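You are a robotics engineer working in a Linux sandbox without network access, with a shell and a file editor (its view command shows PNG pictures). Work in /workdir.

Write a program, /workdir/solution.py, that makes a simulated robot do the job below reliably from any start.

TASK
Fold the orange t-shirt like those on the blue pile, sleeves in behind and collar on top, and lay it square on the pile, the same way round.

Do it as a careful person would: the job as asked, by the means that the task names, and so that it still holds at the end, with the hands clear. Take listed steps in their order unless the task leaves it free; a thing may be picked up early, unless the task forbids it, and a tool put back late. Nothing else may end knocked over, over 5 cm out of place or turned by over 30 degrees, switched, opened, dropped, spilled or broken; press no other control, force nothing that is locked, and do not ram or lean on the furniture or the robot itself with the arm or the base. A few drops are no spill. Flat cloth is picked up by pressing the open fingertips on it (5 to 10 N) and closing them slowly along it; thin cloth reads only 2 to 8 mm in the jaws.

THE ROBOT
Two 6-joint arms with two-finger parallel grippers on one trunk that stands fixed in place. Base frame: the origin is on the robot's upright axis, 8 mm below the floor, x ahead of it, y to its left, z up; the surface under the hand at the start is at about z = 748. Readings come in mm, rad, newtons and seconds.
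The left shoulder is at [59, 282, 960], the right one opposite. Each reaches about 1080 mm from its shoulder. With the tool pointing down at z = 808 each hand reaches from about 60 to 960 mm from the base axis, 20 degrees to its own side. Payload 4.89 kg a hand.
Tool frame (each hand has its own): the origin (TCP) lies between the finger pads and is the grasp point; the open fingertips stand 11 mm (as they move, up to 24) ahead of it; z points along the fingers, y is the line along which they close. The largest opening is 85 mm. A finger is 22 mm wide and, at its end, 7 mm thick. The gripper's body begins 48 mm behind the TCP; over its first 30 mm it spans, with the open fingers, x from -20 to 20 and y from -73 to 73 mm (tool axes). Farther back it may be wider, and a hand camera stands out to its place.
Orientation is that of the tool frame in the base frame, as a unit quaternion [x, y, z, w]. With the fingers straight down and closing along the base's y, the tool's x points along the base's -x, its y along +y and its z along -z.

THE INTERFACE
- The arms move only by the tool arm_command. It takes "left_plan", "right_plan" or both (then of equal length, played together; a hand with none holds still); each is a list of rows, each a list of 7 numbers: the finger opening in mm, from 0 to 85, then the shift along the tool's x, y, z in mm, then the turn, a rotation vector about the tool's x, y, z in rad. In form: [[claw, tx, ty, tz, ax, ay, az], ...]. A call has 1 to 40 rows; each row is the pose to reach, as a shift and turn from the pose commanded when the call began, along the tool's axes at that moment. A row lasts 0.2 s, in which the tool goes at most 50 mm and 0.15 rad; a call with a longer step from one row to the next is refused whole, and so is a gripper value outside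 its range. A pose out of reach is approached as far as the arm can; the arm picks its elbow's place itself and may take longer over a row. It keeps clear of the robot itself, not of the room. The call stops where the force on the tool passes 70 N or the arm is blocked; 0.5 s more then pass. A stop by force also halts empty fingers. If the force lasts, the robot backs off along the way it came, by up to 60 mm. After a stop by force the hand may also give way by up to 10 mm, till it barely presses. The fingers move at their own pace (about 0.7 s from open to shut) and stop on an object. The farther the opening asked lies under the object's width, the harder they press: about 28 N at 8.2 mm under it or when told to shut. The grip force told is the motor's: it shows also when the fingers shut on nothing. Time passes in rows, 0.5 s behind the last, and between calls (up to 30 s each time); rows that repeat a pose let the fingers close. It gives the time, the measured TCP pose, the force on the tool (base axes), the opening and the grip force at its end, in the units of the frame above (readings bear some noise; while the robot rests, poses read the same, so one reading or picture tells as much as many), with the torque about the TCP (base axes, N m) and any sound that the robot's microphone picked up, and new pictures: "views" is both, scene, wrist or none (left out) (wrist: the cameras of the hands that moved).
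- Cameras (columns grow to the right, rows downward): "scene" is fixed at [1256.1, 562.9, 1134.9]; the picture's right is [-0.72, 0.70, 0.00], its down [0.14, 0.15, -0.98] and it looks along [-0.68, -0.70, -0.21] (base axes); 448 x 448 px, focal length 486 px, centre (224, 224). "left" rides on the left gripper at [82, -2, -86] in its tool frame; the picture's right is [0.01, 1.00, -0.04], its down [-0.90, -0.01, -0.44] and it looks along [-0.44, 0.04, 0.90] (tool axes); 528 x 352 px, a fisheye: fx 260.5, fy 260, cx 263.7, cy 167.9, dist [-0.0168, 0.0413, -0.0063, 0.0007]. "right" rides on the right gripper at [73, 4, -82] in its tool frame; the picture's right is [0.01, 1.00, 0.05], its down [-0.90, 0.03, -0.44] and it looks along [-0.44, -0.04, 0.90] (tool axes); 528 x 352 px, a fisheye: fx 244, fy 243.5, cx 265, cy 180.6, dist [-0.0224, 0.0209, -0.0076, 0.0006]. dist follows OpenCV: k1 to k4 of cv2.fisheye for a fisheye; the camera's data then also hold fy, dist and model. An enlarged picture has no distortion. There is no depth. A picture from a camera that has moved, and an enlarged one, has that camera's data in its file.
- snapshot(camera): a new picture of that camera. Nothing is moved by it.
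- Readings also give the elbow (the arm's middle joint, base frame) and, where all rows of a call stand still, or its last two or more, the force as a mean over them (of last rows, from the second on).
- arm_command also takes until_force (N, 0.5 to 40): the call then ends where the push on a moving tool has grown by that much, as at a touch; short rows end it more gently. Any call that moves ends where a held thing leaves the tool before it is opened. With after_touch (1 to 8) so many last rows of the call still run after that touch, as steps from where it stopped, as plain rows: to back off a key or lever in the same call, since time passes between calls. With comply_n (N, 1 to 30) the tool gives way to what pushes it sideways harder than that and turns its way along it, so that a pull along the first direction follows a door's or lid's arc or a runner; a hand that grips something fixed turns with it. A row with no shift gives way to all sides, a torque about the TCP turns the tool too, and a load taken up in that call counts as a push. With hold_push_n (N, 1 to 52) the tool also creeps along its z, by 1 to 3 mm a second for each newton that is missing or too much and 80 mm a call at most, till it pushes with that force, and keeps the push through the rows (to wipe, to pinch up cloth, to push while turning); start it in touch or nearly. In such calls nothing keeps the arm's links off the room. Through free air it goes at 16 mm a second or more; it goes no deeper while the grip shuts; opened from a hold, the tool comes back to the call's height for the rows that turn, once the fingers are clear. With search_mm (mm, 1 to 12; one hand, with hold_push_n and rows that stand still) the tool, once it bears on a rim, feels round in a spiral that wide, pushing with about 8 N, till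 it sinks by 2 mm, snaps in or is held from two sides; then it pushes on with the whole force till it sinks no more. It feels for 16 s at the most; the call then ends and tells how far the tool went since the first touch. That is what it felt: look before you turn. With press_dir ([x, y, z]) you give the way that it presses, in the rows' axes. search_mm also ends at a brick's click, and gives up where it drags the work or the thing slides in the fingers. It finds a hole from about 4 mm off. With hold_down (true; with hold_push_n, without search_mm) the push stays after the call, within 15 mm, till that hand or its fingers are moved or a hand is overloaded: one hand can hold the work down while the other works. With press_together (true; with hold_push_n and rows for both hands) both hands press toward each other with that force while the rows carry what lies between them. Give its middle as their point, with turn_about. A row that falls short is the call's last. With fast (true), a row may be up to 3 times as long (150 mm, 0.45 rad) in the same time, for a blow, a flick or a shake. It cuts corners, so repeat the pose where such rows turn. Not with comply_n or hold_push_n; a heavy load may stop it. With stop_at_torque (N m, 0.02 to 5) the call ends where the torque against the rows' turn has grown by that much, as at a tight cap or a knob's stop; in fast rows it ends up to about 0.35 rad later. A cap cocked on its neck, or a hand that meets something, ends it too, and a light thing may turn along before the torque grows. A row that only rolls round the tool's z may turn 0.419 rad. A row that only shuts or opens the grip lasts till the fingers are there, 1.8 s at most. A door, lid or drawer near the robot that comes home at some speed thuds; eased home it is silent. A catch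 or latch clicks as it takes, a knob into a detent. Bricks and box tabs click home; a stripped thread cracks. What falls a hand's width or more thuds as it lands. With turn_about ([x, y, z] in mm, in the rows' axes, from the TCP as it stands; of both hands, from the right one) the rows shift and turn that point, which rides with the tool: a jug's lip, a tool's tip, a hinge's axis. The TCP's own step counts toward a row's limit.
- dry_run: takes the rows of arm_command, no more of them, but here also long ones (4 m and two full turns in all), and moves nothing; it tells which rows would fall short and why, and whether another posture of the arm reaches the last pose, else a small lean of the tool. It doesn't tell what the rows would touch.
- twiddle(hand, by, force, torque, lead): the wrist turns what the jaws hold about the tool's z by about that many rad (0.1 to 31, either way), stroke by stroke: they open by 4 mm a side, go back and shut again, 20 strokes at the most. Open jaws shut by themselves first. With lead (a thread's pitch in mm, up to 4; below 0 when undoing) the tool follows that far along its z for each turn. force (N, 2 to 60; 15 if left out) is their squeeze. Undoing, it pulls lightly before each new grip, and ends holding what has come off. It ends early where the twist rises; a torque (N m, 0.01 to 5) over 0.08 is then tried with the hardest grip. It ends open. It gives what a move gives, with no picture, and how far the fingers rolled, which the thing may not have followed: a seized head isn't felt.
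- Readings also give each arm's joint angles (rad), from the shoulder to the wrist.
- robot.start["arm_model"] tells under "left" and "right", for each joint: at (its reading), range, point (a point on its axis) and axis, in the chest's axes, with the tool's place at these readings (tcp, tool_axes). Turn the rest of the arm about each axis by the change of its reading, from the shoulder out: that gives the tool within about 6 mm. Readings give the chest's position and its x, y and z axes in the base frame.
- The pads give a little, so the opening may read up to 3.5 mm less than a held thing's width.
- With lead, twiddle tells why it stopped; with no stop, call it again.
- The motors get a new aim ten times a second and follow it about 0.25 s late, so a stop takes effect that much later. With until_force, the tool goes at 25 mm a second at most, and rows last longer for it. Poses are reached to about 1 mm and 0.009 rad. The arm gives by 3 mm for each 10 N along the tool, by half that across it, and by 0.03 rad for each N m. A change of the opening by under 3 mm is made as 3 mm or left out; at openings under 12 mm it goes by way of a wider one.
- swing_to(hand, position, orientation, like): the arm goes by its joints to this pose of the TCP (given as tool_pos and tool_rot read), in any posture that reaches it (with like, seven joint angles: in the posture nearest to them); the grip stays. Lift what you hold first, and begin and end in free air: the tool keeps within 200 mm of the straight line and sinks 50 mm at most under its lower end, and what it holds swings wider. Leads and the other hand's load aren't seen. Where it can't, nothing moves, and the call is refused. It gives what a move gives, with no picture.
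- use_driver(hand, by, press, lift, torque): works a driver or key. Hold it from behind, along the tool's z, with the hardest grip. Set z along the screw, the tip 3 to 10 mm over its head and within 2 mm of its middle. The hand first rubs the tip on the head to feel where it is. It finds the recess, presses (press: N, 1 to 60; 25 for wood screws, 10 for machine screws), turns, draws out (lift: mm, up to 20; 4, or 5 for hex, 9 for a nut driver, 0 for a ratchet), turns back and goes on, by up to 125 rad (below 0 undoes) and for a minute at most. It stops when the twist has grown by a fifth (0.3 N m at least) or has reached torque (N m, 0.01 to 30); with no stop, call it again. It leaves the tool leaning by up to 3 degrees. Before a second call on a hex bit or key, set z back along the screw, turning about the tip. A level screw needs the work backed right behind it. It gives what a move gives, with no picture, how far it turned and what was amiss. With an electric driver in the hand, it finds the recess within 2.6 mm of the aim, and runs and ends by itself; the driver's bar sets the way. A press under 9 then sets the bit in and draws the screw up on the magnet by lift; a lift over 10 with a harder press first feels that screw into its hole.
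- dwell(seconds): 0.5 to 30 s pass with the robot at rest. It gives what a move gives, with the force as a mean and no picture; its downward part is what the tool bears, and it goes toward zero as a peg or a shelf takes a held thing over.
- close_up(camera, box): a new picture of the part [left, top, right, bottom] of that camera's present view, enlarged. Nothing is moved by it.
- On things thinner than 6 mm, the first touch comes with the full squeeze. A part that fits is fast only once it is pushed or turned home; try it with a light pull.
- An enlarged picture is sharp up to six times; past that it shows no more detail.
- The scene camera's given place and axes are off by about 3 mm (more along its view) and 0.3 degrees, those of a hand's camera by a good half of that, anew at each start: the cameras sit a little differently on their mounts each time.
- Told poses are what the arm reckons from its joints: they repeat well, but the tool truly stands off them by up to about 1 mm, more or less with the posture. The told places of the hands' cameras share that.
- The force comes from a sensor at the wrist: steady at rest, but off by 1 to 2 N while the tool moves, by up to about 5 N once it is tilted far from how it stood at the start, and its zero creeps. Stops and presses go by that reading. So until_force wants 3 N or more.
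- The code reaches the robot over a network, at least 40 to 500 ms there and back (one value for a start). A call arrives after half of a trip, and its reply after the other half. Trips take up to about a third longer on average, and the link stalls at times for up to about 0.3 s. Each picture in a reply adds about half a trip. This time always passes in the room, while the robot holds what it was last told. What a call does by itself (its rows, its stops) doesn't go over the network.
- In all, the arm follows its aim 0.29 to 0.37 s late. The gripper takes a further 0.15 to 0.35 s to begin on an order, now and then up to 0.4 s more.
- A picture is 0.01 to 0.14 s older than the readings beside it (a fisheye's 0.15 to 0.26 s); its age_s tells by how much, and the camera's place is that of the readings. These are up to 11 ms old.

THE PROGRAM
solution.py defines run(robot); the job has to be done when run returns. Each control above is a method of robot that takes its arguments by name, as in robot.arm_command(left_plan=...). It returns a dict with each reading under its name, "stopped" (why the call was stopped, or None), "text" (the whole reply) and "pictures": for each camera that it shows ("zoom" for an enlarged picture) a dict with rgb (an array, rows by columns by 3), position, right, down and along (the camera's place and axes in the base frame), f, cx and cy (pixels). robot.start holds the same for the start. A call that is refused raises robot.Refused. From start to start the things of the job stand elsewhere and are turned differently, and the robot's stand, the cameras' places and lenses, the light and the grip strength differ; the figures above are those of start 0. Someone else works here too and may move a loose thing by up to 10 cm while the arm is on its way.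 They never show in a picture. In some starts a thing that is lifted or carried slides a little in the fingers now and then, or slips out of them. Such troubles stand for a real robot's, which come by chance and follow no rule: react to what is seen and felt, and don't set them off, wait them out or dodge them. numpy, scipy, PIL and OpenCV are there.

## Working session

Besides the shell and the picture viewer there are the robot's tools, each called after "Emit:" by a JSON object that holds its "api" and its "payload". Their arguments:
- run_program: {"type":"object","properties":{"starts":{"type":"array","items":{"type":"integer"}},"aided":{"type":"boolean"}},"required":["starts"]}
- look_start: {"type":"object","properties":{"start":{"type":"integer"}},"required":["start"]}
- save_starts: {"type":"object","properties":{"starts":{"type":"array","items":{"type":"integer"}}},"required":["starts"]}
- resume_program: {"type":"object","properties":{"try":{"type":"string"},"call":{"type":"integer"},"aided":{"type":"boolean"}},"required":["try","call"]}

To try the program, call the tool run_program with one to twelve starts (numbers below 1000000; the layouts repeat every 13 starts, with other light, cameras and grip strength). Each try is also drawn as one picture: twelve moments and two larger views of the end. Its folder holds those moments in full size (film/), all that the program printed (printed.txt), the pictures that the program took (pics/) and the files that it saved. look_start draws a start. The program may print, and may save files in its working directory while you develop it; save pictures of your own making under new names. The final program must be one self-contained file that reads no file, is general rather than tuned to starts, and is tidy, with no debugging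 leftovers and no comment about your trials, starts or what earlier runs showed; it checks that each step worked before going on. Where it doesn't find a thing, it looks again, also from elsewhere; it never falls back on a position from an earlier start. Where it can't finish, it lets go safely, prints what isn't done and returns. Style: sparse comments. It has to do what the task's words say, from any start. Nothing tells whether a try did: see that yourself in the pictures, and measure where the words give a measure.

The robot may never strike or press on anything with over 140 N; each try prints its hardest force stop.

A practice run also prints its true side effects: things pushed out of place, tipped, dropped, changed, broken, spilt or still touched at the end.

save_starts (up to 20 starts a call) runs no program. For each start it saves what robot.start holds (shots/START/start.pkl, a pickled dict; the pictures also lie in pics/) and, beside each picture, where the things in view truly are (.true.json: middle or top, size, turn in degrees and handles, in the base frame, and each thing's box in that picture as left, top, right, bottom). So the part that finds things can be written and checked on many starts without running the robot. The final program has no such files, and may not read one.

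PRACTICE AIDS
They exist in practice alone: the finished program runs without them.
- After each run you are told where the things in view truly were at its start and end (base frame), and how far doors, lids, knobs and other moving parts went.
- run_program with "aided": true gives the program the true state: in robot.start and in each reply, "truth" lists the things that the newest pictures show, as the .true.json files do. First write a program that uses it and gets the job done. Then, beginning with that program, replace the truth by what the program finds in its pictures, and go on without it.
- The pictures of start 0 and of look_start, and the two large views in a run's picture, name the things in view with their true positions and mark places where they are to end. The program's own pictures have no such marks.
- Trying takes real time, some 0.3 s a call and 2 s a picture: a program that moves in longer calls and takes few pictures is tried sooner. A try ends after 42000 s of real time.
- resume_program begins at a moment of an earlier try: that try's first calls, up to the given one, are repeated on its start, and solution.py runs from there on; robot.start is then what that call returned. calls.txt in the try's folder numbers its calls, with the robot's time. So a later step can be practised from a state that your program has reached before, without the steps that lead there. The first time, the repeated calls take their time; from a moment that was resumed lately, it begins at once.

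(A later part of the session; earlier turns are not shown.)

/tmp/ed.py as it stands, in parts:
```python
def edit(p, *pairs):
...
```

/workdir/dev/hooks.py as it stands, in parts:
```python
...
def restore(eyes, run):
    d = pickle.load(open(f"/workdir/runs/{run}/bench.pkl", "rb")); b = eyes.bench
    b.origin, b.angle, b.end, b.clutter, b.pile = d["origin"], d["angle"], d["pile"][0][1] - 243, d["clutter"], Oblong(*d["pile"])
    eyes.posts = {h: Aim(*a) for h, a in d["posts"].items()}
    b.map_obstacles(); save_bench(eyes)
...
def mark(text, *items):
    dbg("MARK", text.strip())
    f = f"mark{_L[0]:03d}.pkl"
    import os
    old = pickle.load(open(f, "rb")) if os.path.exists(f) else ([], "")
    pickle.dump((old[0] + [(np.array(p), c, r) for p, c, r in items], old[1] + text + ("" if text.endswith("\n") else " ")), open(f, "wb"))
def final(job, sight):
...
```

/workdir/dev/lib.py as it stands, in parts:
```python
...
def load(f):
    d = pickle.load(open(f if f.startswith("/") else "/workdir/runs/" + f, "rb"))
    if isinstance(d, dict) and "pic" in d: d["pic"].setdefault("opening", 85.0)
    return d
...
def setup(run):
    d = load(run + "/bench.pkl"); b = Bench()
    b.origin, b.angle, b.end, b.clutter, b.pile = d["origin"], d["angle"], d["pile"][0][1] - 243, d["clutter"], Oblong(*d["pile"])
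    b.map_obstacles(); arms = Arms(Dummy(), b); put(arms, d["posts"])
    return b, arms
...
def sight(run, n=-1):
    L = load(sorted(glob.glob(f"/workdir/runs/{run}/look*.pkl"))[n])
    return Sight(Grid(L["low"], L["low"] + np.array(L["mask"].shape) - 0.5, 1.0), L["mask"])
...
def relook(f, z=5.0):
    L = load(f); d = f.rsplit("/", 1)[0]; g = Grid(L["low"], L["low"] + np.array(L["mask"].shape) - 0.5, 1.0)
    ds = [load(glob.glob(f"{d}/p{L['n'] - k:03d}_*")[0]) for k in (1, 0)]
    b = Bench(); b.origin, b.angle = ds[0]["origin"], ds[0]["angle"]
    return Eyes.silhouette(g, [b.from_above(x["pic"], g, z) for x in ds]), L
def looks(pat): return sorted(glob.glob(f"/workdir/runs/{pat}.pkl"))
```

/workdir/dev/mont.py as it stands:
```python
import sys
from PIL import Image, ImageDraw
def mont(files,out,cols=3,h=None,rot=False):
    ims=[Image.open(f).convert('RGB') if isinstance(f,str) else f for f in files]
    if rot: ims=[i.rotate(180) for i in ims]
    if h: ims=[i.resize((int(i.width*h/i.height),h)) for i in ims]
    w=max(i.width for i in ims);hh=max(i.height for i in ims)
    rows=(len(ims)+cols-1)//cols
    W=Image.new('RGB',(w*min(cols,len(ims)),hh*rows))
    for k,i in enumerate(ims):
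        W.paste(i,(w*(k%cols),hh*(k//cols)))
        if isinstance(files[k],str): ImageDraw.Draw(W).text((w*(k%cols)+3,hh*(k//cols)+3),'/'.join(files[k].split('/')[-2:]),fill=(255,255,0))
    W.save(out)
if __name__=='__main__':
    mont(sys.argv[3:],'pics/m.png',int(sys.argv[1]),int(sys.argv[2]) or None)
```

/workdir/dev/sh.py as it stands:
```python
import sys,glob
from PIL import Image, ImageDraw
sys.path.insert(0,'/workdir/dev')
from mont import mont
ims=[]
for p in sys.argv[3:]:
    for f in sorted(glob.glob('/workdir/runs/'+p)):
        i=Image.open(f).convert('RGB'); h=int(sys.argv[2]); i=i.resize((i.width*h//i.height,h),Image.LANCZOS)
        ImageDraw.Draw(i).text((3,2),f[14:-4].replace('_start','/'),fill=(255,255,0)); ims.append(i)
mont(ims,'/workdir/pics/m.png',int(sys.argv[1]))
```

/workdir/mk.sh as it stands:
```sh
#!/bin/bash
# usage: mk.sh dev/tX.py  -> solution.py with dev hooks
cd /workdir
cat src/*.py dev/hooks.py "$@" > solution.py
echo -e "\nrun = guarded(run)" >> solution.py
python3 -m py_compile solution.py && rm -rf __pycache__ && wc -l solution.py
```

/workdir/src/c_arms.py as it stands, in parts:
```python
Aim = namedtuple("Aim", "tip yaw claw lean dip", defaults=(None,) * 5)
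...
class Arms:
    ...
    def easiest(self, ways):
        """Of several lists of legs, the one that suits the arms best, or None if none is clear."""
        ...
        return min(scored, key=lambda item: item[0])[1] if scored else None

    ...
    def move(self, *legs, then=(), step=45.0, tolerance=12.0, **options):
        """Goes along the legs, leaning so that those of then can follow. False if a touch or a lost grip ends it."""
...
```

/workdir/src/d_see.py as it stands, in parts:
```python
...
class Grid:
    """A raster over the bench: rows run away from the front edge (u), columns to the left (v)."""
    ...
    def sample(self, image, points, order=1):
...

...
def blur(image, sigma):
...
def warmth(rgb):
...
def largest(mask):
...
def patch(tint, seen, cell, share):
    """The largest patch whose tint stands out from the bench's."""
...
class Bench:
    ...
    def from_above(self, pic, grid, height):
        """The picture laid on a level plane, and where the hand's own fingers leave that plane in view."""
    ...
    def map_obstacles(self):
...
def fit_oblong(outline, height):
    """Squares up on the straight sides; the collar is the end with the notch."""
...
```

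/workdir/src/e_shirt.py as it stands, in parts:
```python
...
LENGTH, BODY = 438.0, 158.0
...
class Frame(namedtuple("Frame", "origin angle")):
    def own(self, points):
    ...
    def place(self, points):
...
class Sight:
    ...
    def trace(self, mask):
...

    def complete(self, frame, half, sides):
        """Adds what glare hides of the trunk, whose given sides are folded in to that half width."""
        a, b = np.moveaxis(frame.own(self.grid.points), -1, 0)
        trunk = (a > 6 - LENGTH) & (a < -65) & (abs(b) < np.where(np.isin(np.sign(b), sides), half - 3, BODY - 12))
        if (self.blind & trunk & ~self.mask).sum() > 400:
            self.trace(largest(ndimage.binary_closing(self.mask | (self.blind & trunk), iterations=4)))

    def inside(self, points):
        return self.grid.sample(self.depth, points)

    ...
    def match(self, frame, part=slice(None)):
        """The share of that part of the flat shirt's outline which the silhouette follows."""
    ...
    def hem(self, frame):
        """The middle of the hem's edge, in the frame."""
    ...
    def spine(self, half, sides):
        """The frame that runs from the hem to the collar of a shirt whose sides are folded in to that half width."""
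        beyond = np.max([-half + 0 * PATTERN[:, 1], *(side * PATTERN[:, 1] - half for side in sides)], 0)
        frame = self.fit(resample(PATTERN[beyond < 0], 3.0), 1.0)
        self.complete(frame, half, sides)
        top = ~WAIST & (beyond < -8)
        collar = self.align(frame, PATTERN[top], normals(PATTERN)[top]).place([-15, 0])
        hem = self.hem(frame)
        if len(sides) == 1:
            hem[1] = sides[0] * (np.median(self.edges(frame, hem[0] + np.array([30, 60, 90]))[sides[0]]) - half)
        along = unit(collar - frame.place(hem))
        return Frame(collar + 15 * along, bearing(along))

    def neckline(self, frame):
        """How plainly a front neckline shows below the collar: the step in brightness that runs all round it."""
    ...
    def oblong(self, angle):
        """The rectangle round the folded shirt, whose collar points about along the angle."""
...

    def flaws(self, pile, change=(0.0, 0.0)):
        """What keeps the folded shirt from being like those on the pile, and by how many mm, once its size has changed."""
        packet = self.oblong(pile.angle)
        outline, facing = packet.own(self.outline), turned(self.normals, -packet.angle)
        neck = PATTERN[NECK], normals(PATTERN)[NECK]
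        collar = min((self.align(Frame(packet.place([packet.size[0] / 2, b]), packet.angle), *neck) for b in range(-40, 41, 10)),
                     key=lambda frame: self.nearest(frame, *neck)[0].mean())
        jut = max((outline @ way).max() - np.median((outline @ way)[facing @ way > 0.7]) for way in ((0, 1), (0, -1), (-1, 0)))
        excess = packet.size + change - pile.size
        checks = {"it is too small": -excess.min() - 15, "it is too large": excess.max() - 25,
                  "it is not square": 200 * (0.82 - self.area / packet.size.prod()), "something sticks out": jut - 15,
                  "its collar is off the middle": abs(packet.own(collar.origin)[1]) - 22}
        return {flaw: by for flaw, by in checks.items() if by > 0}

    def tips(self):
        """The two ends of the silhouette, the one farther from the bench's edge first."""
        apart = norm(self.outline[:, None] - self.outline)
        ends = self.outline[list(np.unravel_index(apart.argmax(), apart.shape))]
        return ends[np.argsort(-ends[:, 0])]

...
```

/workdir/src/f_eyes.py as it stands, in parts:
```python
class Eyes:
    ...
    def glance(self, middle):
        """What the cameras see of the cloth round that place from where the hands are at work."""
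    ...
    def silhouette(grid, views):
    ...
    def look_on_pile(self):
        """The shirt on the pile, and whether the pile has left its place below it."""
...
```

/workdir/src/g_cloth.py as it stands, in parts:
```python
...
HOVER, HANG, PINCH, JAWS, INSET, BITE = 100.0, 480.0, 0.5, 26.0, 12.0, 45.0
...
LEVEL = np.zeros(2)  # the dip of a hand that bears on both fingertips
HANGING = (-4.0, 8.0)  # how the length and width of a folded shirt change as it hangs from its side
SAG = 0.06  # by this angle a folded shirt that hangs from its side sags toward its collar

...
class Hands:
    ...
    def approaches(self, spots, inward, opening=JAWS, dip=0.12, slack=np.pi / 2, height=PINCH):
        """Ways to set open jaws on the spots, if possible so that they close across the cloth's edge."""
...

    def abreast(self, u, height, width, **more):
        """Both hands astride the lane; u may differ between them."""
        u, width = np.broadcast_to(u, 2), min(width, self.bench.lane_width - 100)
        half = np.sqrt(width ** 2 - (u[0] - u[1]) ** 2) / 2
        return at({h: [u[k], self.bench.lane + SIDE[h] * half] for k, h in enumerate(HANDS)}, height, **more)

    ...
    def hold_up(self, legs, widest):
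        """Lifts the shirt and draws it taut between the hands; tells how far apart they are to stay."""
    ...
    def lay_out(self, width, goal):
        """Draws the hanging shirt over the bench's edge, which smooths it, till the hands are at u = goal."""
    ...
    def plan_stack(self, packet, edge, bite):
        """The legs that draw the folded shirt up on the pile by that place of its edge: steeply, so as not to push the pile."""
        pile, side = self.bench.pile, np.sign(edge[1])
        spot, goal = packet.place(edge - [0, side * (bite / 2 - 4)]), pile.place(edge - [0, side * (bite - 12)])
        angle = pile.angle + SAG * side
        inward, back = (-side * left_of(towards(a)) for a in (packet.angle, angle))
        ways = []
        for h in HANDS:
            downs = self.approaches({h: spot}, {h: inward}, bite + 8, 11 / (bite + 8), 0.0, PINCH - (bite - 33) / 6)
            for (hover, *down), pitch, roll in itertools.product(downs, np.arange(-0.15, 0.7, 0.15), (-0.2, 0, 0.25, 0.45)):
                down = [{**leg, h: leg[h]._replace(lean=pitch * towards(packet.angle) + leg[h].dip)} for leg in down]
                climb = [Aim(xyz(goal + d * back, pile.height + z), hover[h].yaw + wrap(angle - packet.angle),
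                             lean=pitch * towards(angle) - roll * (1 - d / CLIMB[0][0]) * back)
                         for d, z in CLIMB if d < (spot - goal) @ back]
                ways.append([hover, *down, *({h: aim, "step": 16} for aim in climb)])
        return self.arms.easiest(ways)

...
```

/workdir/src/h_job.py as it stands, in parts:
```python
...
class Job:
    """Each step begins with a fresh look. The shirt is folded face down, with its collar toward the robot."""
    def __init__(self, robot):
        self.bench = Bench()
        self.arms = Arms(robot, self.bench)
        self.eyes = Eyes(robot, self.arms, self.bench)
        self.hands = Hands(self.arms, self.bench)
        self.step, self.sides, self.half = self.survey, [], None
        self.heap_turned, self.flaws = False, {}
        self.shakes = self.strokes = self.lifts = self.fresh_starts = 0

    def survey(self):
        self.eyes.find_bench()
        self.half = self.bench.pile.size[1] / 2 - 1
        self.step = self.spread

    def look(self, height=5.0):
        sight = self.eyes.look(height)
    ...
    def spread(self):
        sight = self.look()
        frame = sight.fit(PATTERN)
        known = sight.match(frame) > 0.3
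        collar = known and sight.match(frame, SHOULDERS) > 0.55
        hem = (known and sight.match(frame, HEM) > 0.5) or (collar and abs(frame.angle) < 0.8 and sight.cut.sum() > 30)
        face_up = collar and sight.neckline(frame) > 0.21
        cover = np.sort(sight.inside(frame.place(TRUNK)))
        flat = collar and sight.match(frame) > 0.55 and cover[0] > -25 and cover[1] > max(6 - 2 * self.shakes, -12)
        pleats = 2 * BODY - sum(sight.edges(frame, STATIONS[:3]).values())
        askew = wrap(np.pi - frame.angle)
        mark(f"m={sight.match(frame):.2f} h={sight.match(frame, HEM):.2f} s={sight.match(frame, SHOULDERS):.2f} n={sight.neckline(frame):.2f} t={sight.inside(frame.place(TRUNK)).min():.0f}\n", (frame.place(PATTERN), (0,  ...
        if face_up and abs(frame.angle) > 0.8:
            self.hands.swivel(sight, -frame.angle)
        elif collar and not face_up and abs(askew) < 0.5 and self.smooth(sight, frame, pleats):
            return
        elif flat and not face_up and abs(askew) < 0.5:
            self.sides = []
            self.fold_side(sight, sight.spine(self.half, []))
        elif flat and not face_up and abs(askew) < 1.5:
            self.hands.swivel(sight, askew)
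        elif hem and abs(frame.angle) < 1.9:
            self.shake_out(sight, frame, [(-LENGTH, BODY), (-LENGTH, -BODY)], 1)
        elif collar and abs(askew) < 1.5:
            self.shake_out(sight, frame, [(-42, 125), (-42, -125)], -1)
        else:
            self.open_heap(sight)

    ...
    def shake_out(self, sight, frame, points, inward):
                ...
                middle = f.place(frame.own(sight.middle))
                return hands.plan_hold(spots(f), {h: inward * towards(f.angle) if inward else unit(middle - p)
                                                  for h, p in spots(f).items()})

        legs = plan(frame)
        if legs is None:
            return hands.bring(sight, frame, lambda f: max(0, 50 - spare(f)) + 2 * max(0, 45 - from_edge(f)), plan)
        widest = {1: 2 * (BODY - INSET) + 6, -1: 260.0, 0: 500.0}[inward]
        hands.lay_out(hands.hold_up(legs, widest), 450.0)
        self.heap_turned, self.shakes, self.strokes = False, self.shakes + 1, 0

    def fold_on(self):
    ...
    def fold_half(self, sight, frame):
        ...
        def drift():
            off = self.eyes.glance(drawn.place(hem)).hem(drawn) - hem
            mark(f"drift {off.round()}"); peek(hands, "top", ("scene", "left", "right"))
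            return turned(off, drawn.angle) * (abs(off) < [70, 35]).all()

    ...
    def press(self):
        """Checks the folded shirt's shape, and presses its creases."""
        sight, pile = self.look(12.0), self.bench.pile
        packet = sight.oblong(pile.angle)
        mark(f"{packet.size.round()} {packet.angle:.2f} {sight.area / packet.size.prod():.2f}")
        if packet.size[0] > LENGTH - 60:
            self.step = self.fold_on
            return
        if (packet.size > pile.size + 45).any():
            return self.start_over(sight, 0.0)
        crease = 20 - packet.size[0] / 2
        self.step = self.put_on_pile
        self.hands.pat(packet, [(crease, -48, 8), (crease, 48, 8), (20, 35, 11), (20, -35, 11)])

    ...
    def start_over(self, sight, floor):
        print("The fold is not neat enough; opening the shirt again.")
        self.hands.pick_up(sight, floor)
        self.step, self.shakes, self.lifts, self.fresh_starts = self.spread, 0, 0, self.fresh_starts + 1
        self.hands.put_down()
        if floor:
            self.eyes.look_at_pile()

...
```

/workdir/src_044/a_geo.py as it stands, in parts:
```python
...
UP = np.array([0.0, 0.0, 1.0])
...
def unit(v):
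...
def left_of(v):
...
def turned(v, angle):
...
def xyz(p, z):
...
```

View /workdir/pics/m.png

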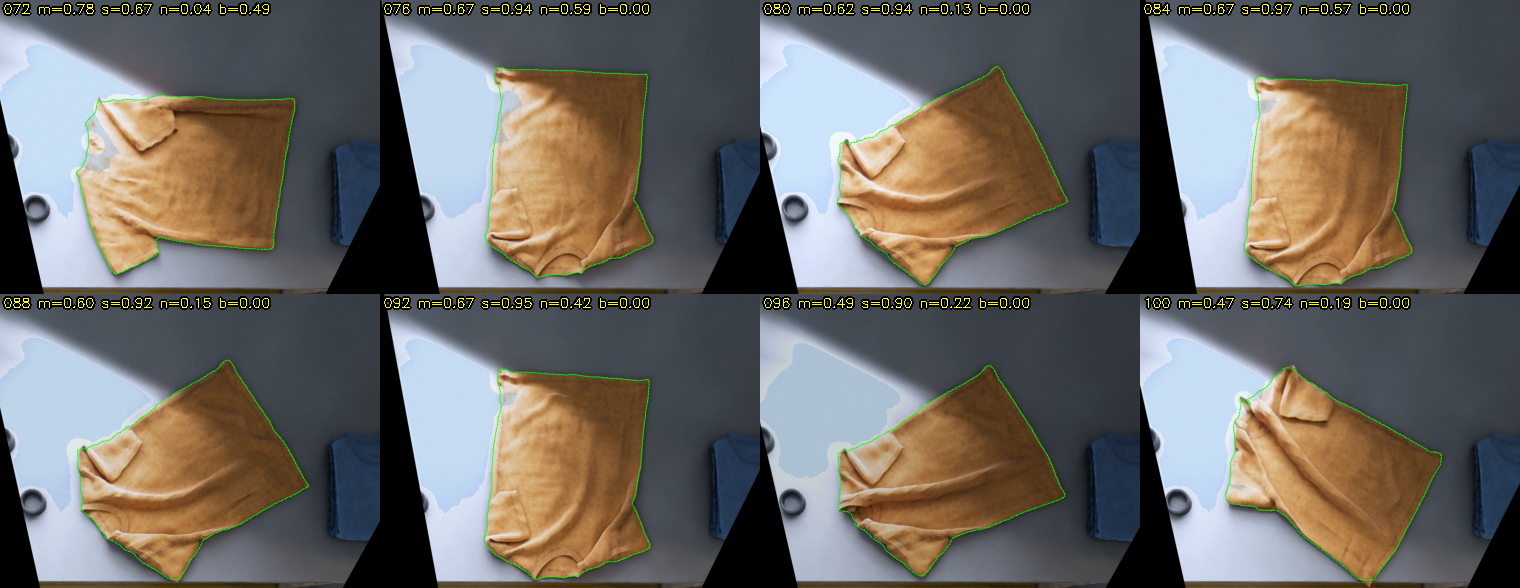

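```bash
cd /workdir/dev; python3 - <<'E'
from ed import edit
edit('e_shirt.py',(('    def complete(self, frame, half, sides):','    def inside(self, points):'),'''    def complete(self, expected):
        """Adds the part of the expected region that glare hides."""
        if (self.blind & expected & ~self.mask).sum() > 400:
            self.trace(largest(ndimage.binary_closing(self.mask | (self.blind & expected), iterations=4)))

    def trunk(self, frame, half=0.0, sides=()):
        """The region below the shoulders of a shirt whose given sides are folded in to that half width."""
        a, b = np.moveaxis(frame.own(self.grid.points), -1, 0)
        return (a > 6 - LENGTH) & (a < -65) & (abs(b) < np.where(np.isin(np.sign(b), sides), half - 3, BODY - 12))

'''),
('self.complete(frame, half, sides)','self.complete(self.trunk(frame, half, sides))'),
('''    def flaws(self, pile''','''    def packet(self, angle):
        """The same, with what glare hides of it added to the silhouette."""
        packet, points = self.oblong(angle), self.grid.points
        self.complete((packet.inside(points) > 5) & (packet.own(points)[..., 0] < packet.size[0] / 2 - 22))
        return self.oblong(angle)

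    def flaws(self, pile'''),
('''        packet = self.oblong(pile.angle)
        outline, facing''','''        packet = self.packet(pile.angle)
        outline, facing'''))
edit('g_cloth.py',('SAG = 0.06','SAG = 0.10'),('(bite - 12)','(bite - 15)'))
edit('h_job.py',
('''        self.heap_turned, self.flaws = False, {}
        self.shakes = self.strokes = self.lifts''','''        self.heap_turned, self.face_up, self.flaws = False, False, {}
        self.shakes = self.strokes = self.misfolds = self.lifts'''),
('''        known = sight.match(frame) > 0.3
''','''        if sight.match(frame) > 0.5:
            sight.complete(sight.trunk(frame))
        known = sight.match(frame) > 0.3
'''),
('''        face_up = collar and sight.neckline(frame) > 0.21
''','''        self.face_up |= collar and sight.neckline(frame) > 0.21
        face_down = collar and not self.face_up
'''),
('''        flat = collar and sight.match(frame) > 0.55 and cover[0] > -25 and cover[1] > max(6 - 2 * self.shakes, -12)
''','''        flat = sight.match(frame) > 0.55 and cover[0] > -25 and cover[1] > max(6 - 2 * self.shakes, -12)
        ready = face_down and flat and self.misfolds < 3
'''),
('if face_up and abs(frame.angle) > 0.8:','if collar and self.face_up and abs(frame.angle) > 0.8:'),
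('elif collar and not face_up and abs(askew) < 0.5 and','elif face_down and abs(askew) < 0.5 and'),
('elif flat and not face_up and abs(askew) < 0.5:','elif ready and abs(askew) < 0.5:'),
('elif flat and not face_up and abs(askew) < 1.5:','elif ready and abs(askew) < 1.5:'),
('''        hands.lay_out(hands.hold_up(legs, widest), 450.0)
        self.heap_turned, self.shakes, self.strokes = False, self.shakes + 1, 0
''','''        self.face_up, self.strokes, self.misfolds = False, 0, 0
        hands.lay_out(hands.hold_up(legs, widest), 450.0)
        self.heap_turned, self.shakes = False, self.shakes + 1
'''),
('''        self.step = self.spread

    def fold_side''','''        self.step, self.misfolds = self.spread, self.misfolds + 1

    def fold_side'''),
('''            off = self.eyes.glance(drawn.place(hem)).hem(drawn) - hem
''','''            view = self.eyes.glance(drawn.place(hem))
            view.complete(view.trunk(drawn, self.half, self.sides))
            off = view.hem(drawn) - hem
'''),
('''        packet = sight.oblong(pile.angle)
        mark(f"{packet.size.round()} {packet.angle''','''        packet = sight.packet(pile.angle)
        mark(f"{packet.size.round()} {packet.angle'''),
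('''        packet = sight.oblong(pile.angle)
        frame =''','''        packet = sight.packet(pile.angle)
        frame ='''),
('''        self.step, self.shakes, self.lifts, self.fresh_starts = self.spread, 0, 0, self.fresh_starts + 1
''','''        self.step, self.shakes, self.lifts, self.fresh_starts = self.spread, 0, 0, self.fresh_starts + 1
'''))
E
cd ..; cat dev/glances.py; cat dev/t9.py dev/t10.py dev/p.py
```

```text
exec(open('/workdir/dev/lib.py').read())
ims=[]
for d in sorted(glob.glob('/workdir/runs/'+sys.argv[1])):
    run=d.split('/')[-1]; L=open(d+'/log.txt').read().split('\n')
    ks=[i for i,l in enumerate(L) if l.startswith('MARK drift')]
    if not ks: continue
    b,arms=setup(run); half=b.pile.size[1]/2-2
    n0=int([l for l in L[:ks[0]] if l.startswith('LOOK')][-1].split()[1])
    s0,L0=relook(f'{d}/look{n0:03d}.pkl',8.0); fr=s0.spine(half,[1,-1]); hem=s0.hem(fr)
    ds=[load(glob.glob(f"{d}/p{n0+k:03d}_*")[0]) for k in (1,2)]
    o=[t for x in ds for t in x['truth'] if t['name'].startswith('orange')]
    T=b.local(np.array(o[0]['own_corners'],float))[:2,:2]; mid=T.mean(0)
    g=Grid(mid-190,mid+190,1.0); vs=[b.from_above(x['pic'],g,6.0) for x in ds]; s=Eyes.silhouette(g,vs)
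    mv=(fr.own(T)-fr.own(L0['truth'][:2,:2])).mean(0)
    print(run,mv.round(),L[ks[0]])
    for rgb,seen in vs: ims.append(draw(rgb*(0.4+0.6*seen[...,None]),g,[(s.outline,(255,0,255),1),(T,(0,0,255),3)],run[9:],220))
W=Image.new('RGB',(1760,220*((len(ims)+7)//8)))
for k,i in enumerate(ims): W.paste(i,(220*(k%8),220*(k//8)))
W.save('/workdir/pics/m.png')

def run(robot):
    job = Job(robot); restore(job.eyes, RUN); job.half = job.bench.pile.size[1] / 2 - 2
    job.step, job.sides, job.shakes = getattr(job, STEP), SIDES, 2
    for _ in range(12):
        job.step()
        if job.step is None or job.step.__name__ == STOP: break

def run(robot):
    job = Job(robot); restore(job.eyes, RUN); job.eyes.blue = -0.2; job.half = job.bench.pile.size[1] / 2 - 1
    job.eyes.look_at_pile = lambda: 0
    _s = Arms.send
    def send(self, *a):
        r = _s(self, *a); O.append(min(self.opening(h) for h in HANDS)); return r
    Arms.send = send
    try: job.put_on_pile()
    finally: print([o for o in O if o < 20])
    sight, _ = job.eyes.look_on_pile(); final(job, sight); print(sight.flaws(job.bench.pile))
O = []
RUN = "041_start153"
```

```bash
cd /workdir; cat dev/take.py; python3 dev/piles.py '044_start1005,044_start1009,044_start1012,044_start1003' 330; tail -4 runs/044_start1005/calls.txt | cut -c1-150
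```

```text
exec(open('/workdir/dev/lib.py').read())
import json,os,shutil
from multiprocessing import Pool
cv2.setNumThreads(1)
def one(d):
    n=int(d.split('start')[1])%13
    src=[f for f in sorted(glob.glob('/workdir/runs/04[13]*/bench.pkl')) if int(f.split('start')[1].split('/')[0])%13==n][-1]
    shutil.copy(src,d+'/bench.pkl'); b,arms=setup(d.split('/')[-1]); eyes=Eyes(type('R',(),{'dwell':lambda s,**k:0})(),arms,b); arms.move=lambda *a,**k:True
    def rd(f):
        p={k:(np.array(v,float) if isinstance(v,list) else v) for k,v in json.load(open(f)).items()}; p['rgb']=np.array(Image.open(f[:-4]+'png').convert('RGB')); p['C']=np.stack([p['right'],p['down'],p['along']],1); return p
    A0=np.diag([-1.,1,-1]); mount={}
    for h in HANDS:
        p=rd(f'{d}/pics/000_{h}.json'); o=A0@(p['position']-[653,282*SIDE[h],0]); o[2]=-84
        mount[h]=(p['C'].T@A0,o if norm(o-[80,0,-84])<16 else np.array([80.,0,-84]))
    P=[]; out=[]
    for f in sorted(glob.glob(d+'/pics/*.json'),key=lambda f:int(os.path.basename(f).split('_')[0]))[3:]:
        call,kind=os.path.basename(f)[:-5].split('_'); p=rd(f)
        if kind=='zoom': p.update({k:P[-2][1][k] for k in('tcp','axes')}); name=P[-2][0]+'_z'
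        else: p['axes']=p['C']@mount[kind][0]; p['tcp']=p['position']-p['axes']@mount[kind][1]; name=kind
        p['opening']=85. if b.local(p['tcp'])[2]>300 else 3.; P.append((name,p))
        pickle.dump(dict(pic=p,truth=[],origin=b.origin,angle=b.angle,call=int(call)),open(f'{d}/p{len(P):03d}_{name}.pkl','wb'))
        if name=='right_z':
            it=iter([q for _,q in P[-4:]]); eyes.picture=lambda *a:next(it); s=eyes.look(8.0)
            pickle.dump(dict(low=s.grid.low,mask=s.mask,n=len(P),truth=None,open=None,t=int(call),clutter=b.clutter,lane=b.lane,top=None),open(f'{d}/look{len(P):03d}.pkl','wb'))
Pool(2).map(one,sorted(glob.glob('/workdir/runs/'+sys.argv[1])),1)
1005 53 pile [218, 183] size [217, 204] far/left [-7, 21] near/right [4, -1] turn 3 {}
1009 48 pile [220, 187] size [220, 210] far/left [-7, 34] near/right [10, 6] turn 12 {}
1009 117 pile [220, 186] size [220, 209] far/left [-6, 24] near/right [5, -1] turn 1 {'something sticks out': 2, 'its collar is off the middle': 0}
1012 44 pile [217, 183] size [212, 215] far/left [-2, 15] near/right [0, 9] turn 7 {'it is too large': 7, 'its collar is off the middle': 1}
1012 113 pile [217, 182] size [217, 178] far/left [-13, 14] near/right [12, -12] turn 5 {}
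1003 44 pile [217, 180] size [227, 194] far/left [-1, 13] near/right [7, -1] turn 7 {}
161 437.3 s dwell
162 437.5 s snapshot
163 439.6 s arm_command
164 442.3 s arm_command
```

View /workdir/pics/m.png

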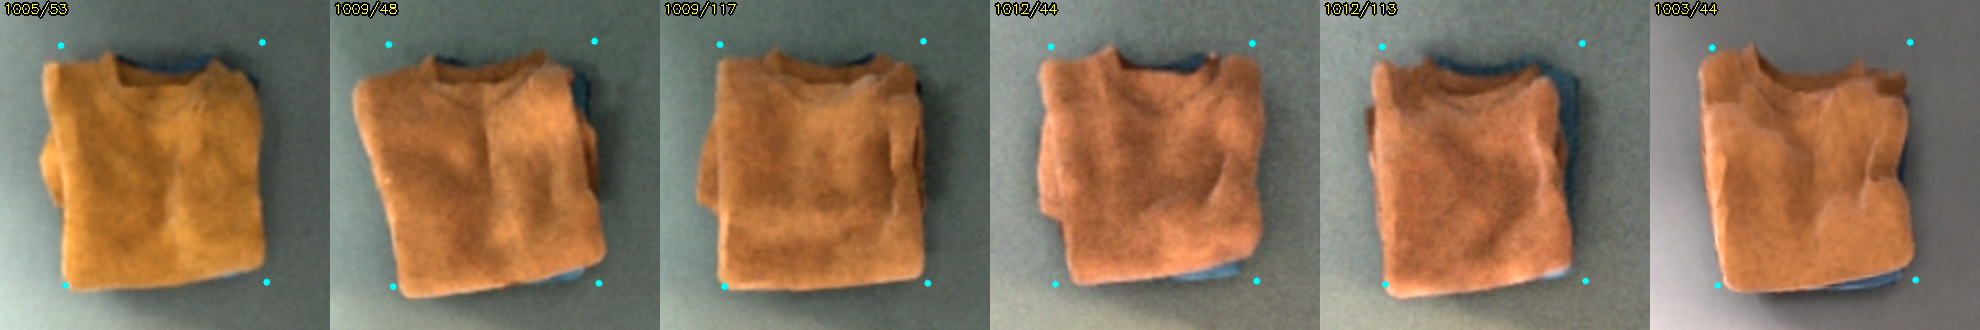

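```bash
cd /workdir/dev; python3 - <<'E'
from ed import edit
edit('e_shirt.py',('''    def tips(self):''','''    def tucks(self, pile):
        """For each side on which the shirt on the pile sticks out, the pushes (start, end) that bring it in line."""
        outline, facing = pile.own(self.outline), turned(self.normals, -pile.angle)
        for way in np.array([(0, 1), (0, -1), (-1, 0)]):
            out, along = outline @ way, outline @ left_of(way)
            rim = abs(pile.size @ way) / 2
            line = np.clip(np.percentile(out[facing @ way > 0.7], 35), rim - 6, rim + 8)
            if out.max() > line + 10:
                span = along[out > line + 5]
                stations = np.linspace(span.min(), span.max(), 3 + 2 * int(np.ptp(span) / 26))[1::2]
                yield pile.place([[s * left_of(way) + d * way for d in (out.max() + 22, line + 3)] for s in stations])

    def tips(self):'''))
edit('g_cloth.py',('''    def abreast(self''','''    def tuck(self, pushes, floor):
        """Pushes cloth in with the flat of the shut fingers."""
        arms, (start, end) = self.arms, pushes[0]
        path = [(xyz(p, floor + z), step) for a, b in pushes for p, z, step in ((a, 2, 15), (b, 2, 5), (a, 2, 12))]
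        ways = [down[:2] + [{h: Aim(p, dip=LEVEL), "step": step} for p, step in path] + [{h: Aim(path[-1][0] + HOVER * UP)}]
                for h in HANDS for down in self.approaches({h: start}, {h: unit(end - start)}, 0.0, 0.0, 0.3, floor + 2)]
        legs = arms.easiest(ways)
        if legs:
            arms.move(*legs)

    def abreast(self'''))
E
cat > t11.py <<'E'

def run(robot):
    job = Job(robot); restore(job.eyes, RUN); job.eyes.blue = -0.2; b = job.bench
    p = pickle.load(open(f"/workdir/runs/{RUN}/{PIC}.pkl", "rb"))["pic"]
    tr = robot.snapshot(camera="scene")["truth"]; tr = tr["things"] if isinstance(tr, dict) else tr
    top = max(o["top_z"] for o in tr if "blue" in o["name"])
    b.origin[2] = top - 0.5 - b.pile.height
    g = Grid(b.pile.middle - 260, b.pile.middle + 260, 1.0); rgb, seen = b.from_above(p, g, b.pile.height - 5)
    b.pile = fit_oblong(g.outline(patch(-blur(warmth(rgb), 1), seen & (g.points[..., 0] > 0), 1.0, 0.5)), b.pile.height); b.map_obstacles()
    print(b.pile)
    import os
    for k in range(3):
        sight, _ = job.eyes.look_on_pile(); final(job, sight); os.rename("final.png", f"final{k}.png"); print(sight.flaws(b.pile))
        todo = list(sight.tucks(b.pile))
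        if k == 2 or not todo: break
        for pushes in todo:
            print(b.pile.own(pushes[:, 1]).round().tolist()); job.hands.tuck(pushes, b.pile.height)
E
cd ..; ls runs/044_start1005/p04* runs/044_start1005/p05*; python3 - <<'E'
exec(open('/workdir/dev/lib.py').read())
d=load(sorted(glob.glob('/workdir/runs/043_start160/p04*'))[0]); print([{k:v for k,v in o.items() if k in('name','centre','top_z','size')} for o in d['truth'] if 'blue' in o['name']])
E
```

```text
runs/044_start1005/p040_right.pkl
runs/044_start1005/p041_left_z.pkl
runs/044_start1005/p042_right_z.pkl
runs/044_start1005/p043_right.pkl
runs/044_start1005/p044_left.pkl
runs/044_start1005/p045_right.pkl
runs/044_start1005/p046_left_z.pkl
runs/044_start1005/p047_right_z.pkl
runs/044_start1005/p048_right.pkl
runs/044_start1005/p049_left.pkl
runs/044_start1005/p050_right.pkl
runs/044_start1005/p051_left_z.pkl
runs/044_start1005/p052_right_z.pkl
runs/044_start1005/p053_right.pkl
[]
```

```bash
cd /workdir; python3 - <<'E'
exec(open('/workdir/dev/lib.py').read())
for f in sorted(glob.glob('/workdir/runs/043_start160/p0*'))[-3:]:
    d=load(f); print([{k:v for k,v in o.items() if k in('name','centre','top_z','size')} for o in d['truth'] if 'shirt' in o['name']])
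b,_=setup('043_start160'); print(b.origin,b.pile)
E
```

```text
[{'name': 'orange t-shirt', 'centre': [725.0, -504.0, 800.0], 'top_z': 825.0}, {'name': 'folded blue t-shirt', 'centre': [742.0, -498.0, 777.0], 'size': [189.0, 229.0, 21.0]}, {'name': 'folded blue t-shirt', 'centre': [752.0, -506.0, 755.0], 'size': [189.0, 229.0, 21.0]}]
[{'name': 'orange t-shirt', 'centre': [725.0, -504.0, 800.0], 'top_z': 825.0}, {'name': 'folded blue t-shirt', 'centre': [742.0, -498.0, 777.0], 'size': [189.0, 229.0, 21.0]}, {'name': 'folded blue t-shirt', 'centre': [752.0, -506.0, 755.0], 'size': [189.0, 229.0, 21.0]}]
[{'name': 'orange t-shirt', 'centre': [725.0, -504.0, 800.0], 'top_z': 825.0}, {'name': 'folded blue t-shirt', 'centre': [742.0, -498.0, 777.0], 'size': [189.0, 229.0, 21.0]}, {'name': 'folded blue t-shirt', 'centre': [752.0, -506.0, 755.0], 'size': [189.0, 229.0, 21.0]}]
[ 578.5232155  -146.03724394  745.61716372] Oblong(middle=array([ 194.83352017, -336.00250609]), angle=np.float64(0.01719998925142674), size=array([220.18428271, 185.06639305]), height=np.float64(41.61859117437086))
```

```bash
cd /workdir; sed -i 's/max(o\["top_z"\] for o in tr if "blue" in o\["name"\])/max(o["centre"][2] + o["size"][2] \/ 2 for o in tr if "blue t-shirt" in o["name"])/; s/robot.snapshot(camera="scene")/robot.snapshot(camera="right")/' dev/t11.py; echo 'RUN, PIC = "044_start1005", "p048_right"' > dev/p.py; ./mk.sh dev/t11.py dev/p.py
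cat > dev/blinds.py <<'E'
exec(open('/workdir/dev/lib.py').read())
from multiprocessing import Pool
cv2.setNumThreads(1)
def one(f):
    s,L=relook(f); return f[14:-4].replace('_start',':').replace('look',''), int(3*s.grid.sample(s.blind*1.0,s.outline+5*s.normals).sum())
print([r for r in Pool(2).map(one,looks(sys.argv[1])) if r[1]>30])
E
(python3 dev/blinds.py '04[13]*/look*' > /tmp/blinds.txt 2>&1 &)
```

```text
1789 solution.py
```

Emit:
{"api": "resume_program", "payload": {"try": "044_start1005", "call": 164, "aided": true}}

```text
start 1005: the program ran to its end; ended at 443 s after 1 calls; force stops 0; side effects: none; picture: runs/045_start1005/film.png
truly, at the start (base frame, mm): orange t-shirt middle [850.0, -173.0, 771.0], its own corners (two of the hem, then the upper outer ends) [[869.0, -177.0, 747.0], [829.0, -124.0, 747.0], [803.0, -90.0, 751.0], [924.0, -239.0, 746.0]], the middle of its top edge [838.0, -58.0, 747.0], 24% lying open; folded blue t-shirt middle [742.0, -498.0, 777.0], turned -95.0 degrees; folded blue t-shirt middle [752.0, -506.0, 755.0], turned -97.0 degrees; shade ring middle [703.0, 231.0, 754.0], turned 40.0 degrees; shade ring middle [776.0, 200.0, 754.0], turned -41.0 degrees
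truly, at the end (base frame, mm): orange t-shirt middle [728.0, -491.0, 801.0], its own corners (two of the hem, then the upper outer ends) [[806.0, -476.0, 797.0], [804.0, -521.0, 798.0], [726.0, -567.0, 798.0], [743.0, -404.0, 790.0]], the middle of its top edge [828.0, -504.0, 789.0], 26% lying open
EXC ValueError max() iterable argument is empty ['run:1775']
```

```bash
cd /workdir; cat /tmp/blinds.txt; sed -i '/robot.snapshot(camera="right")/d; s/^    top = max.*/    top = TOP/' dev/t11.py; echo 'RUN, PIC, TOP = "044_start1005", "p048_right", 787.5' > dev/p.py; ./mk.sh dev/t11.py dev/p.py
```

```text
[('043:162/020', 70), ('043:162/028', 37), ('043:162/036', 47), ('043:167/020', 39), ('043:168/024', 43), ('043:168/036', 38), ('043:168/040', 31)]
1788 solution.py
```

Emit:
{"api": "resume_program", "payload": {"try": "044_start1005", "call": 164, "aided": true}}

```text
start 1005: the program ran to its end; ended at 495 s after 22 calls; force stops 0; side effects: none; picture: runs/046_start1005/film.png
truly, at the start (base frame, mm): orange t-shirt middle [850.0, -173.0, 771.0], its own corners (two of the hem, then the upper outer ends) [[869.0, -177.0, 747.0], [829.0, -124.0, 747.0], [803.0, -90.0, 751.0], [924.0, -239.0, 746.0]], the middle of its top edge [838.0, -58.0, 747.0], 24% lying open; folded blue t-shirt middle [742.0, -498.0, 777.0], turned -95.0 degrees; folded blue t-shirt middle [752.0, -506.0, 755.0], turned -97.0 degrees; shade ring middle [703.0, 231.0, 754.0], turned 40.0 degrees; shade ring middle [776.0, 200.0, 754.0], turned -41.0 degrees
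truly, at the end (base frame, mm): orange t-shirt middle [728.0, -491.0, 801.0], its own corners (two of the hem, then the upper outer ends) [[806.0, -477.0, 797.0], [804.0, -521.0, 798.0], [726.0, -568.0, 798.0], [741.0, -407.0, 789.0]], the middle of its top edge [828.0, -505.0, 789.0], 25% lying open; folded blue t-shirt middle [742.0, -498.0, 777.0], turned -95.0 degrees; folded blue t-shirt middle [752.0, -506.0, 755.0], turned -97.0 degrees
Oblong(middle=array([ 196.29940944, -332.5596367 ]), angle=np.float64(0.019812255197830364), size=array([218.80900609, 183.93115239]), height=np.float64(41.61859117437086))
FINAL far/left [-7. 21.] near/right [ 4. -1.] size [217. 204.] turn 3 top 40
{}
[[82.0, 101.0], [58.0, 101.0], [34.0, 101.0], [10.0, 101.0], [-14.0, 101.0]]
FINAL far/left [-6. 14.] near/right [ 3. -1.] size [219. 197.] turn 4 top 40
{}
[[82.0, 98.0], [57.0, 98.0], [32.0, 98.0], [7.0, 98.0]]
FINAL far/left [-6. 11.] near/right [ 3. -1.] size [218. 194.] turn 3 top 40
{}
```

```bash
cd /workdir; python3 dev/sh.py 3 420 '046_start1005/final?.png' && cut -c1-230 runs/046_start1005/log.txt | grep -v PEEK | head -8
```

```text
BENCH [ 578.5 -146.   745.6] -0.10061776789512145 Oblong(middle=array([ 194.83352017, -336.00250609]), angle=np.float64(0.01719998925142674), size=array([220.18428271, 185.06639305]), height=np.float64(41.61859117437086))
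   t=445.5 real=4 n=9 l: [-219.5, 597.2, 330.2] y=0.63 ln=[-0.0, 0.0] e=0.3 F=[0.0, 0.1, -0.1] o=60.3 r: [206.4, -332.6, 399.9] y=0.00 ln=[0.0, -0.0] e=0.1 F=[-0.6, -0.6, -0.8] o=85.3 
FINAL far/left [-7. 21.] near/right [ 4. -1.] size [217. 204.] turn 3 top 40
   t=459.1 real=43 n=40 l: [-219.5, 596.9, 329.9] y=0.63 ln=[-0.0, 0.0] e=0.2 F=[-0.3, 0.5, 0.1] o=60.3 r: [228.7, -211.6, 43.8] y=0.02 ln=[0.0, -0.0] e=0.7 F=[-0.1, 0.1, -0.3] o=0.0 
   t=466.8 real=93 n=34 l: [-219.7, 596.9, 330.0] y=0.63 ln=[0.0, -0.0] e=0.1 F=[0.2, 0.6, -0.1] o=60.3 r: [179.7, -197.9, 143.4] y=0.02 ln=[0.0, 0.0] e=0.2 F=[-0.4, -0.1, 0.0] o=0.0 
   t=469.5 real=95 n=9 l: [-219.6, 596.8, 330.1] y=0.63 ln=[0.0, -0.0] e=0.2 F=[0.2, 1.0, 0.2] o=60.3 r: [206.3, -332.6, 400.0] y=0.00 ln=[0.0, -0.0] e=0.6 F=[-0.3, -0.3, -0.3] o=85.3 
FINAL far/left [-6. 14.] near/right [ 3. -1.] size [219. 197.] turn 4 top 40
   t=482.7 real=141 n=40 l: [-219.7, 596.9, 330.0] y=0.63 ln=[0.0, -0.0] e=0.1 F=[0.1, 0.4, 0.0] o=60.3 r: [226.2, -216.8, 43.7] y=0.02 ln=[-0.0, -0.0] e=0.2 F=[-0.5, -0.3, 0.1] o=0.0 
```

View /workdir/pics/m.png

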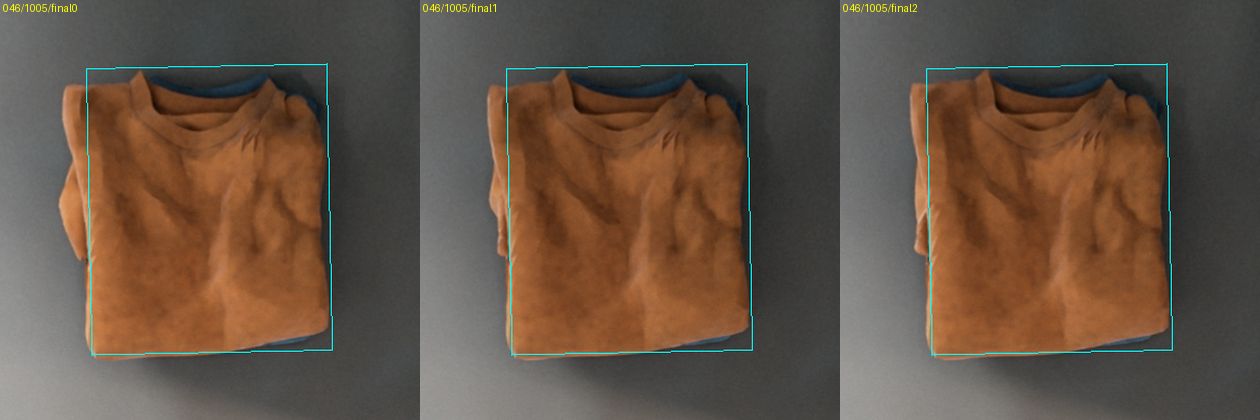

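```bash
cd /workdir; sed -i 's/(out.max() + 22, line + 3)/(out.max() + 22, line - 10)/' src/e_shirt.py; ./mk.sh dev/t11.py dev/p.py
```

```text
1788 solution.py
```

Emit:
{"api": "resume_program", "payload": {"try": "044_start1005", "call": 164, "aided": true}}

```text
start 1005: the program ran to its end; ended at 478 s after 15 calls; force stops 0; side effects: none; picture: runs/047_start1005/film.png
truly, at the start (base frame, mm): orange t-shirt middle [850.0, -173.0, 771.0], its own corners (two of the hem, then the upper outer ends) [[869.0, -177.0, 747.0], [829.0, -124.0, 747.0], [803.0, -90.0, 751.0], [924.0, -239.0, 746.0]], the middle of its top edge [838.0, -58.0, 747.0], 24% lying open; folded blue t-shirt middle [742.0, -498.0, 777.0], turned -95.0 degrees; folded blue t-shirt middle [752.0, -506.0, 755.0], turned -97.0 degrees; shade ring middle [703.0, 231.0, 754.0], turned 40.0 degrees; shade ring middle [776.0, 200.0, 754.0], turned -41.0 degrees
truly, at the end (base frame, mm): orange t-shirt middle [728.0, -494.0, 801.0], its own corners (two of the hem, then the upper outer ends) [[807.0, -480.0, 795.0], [804.0, -522.0, 798.0], [726.0, -568.0, 798.0], [742.0, -417.0, 792.0]], the middle of its top edge [829.0, -507.0, 789.0], 24% lying open; folded blue t-shirt middle [742.0, -498.0, 777.0], turned -95.0 degrees; folded blue t-shirt middle [752.0, -506.0, 755.0], turned -97.0 degrees
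Oblong(middle=array([ 196.29940944, -332.5596367 ]), angle=np.float64(0.019812255197830364), size=array([218.80900609, 183.93115239]), height=np.float64(41.61859117437086))
FINAL far/left [-7. 21.] near/right [ 4. -1.] size [217. 205.] turn 4 top 40
{}
[[82.0, 88.0], [58.0, 88.0], [35.0, 88.0], [11.0, 88.0], [-12.0, 88.0]]
FINAL far/left [-6.  3.] near/right [ 3. -1.] size [216. 187.] turn 1 top 42
{}
```

```bash
cd /workdir; python3 dev/sh.py 3 420 '047_start1005/final?.png' && echo ok
```

```text
ok
```

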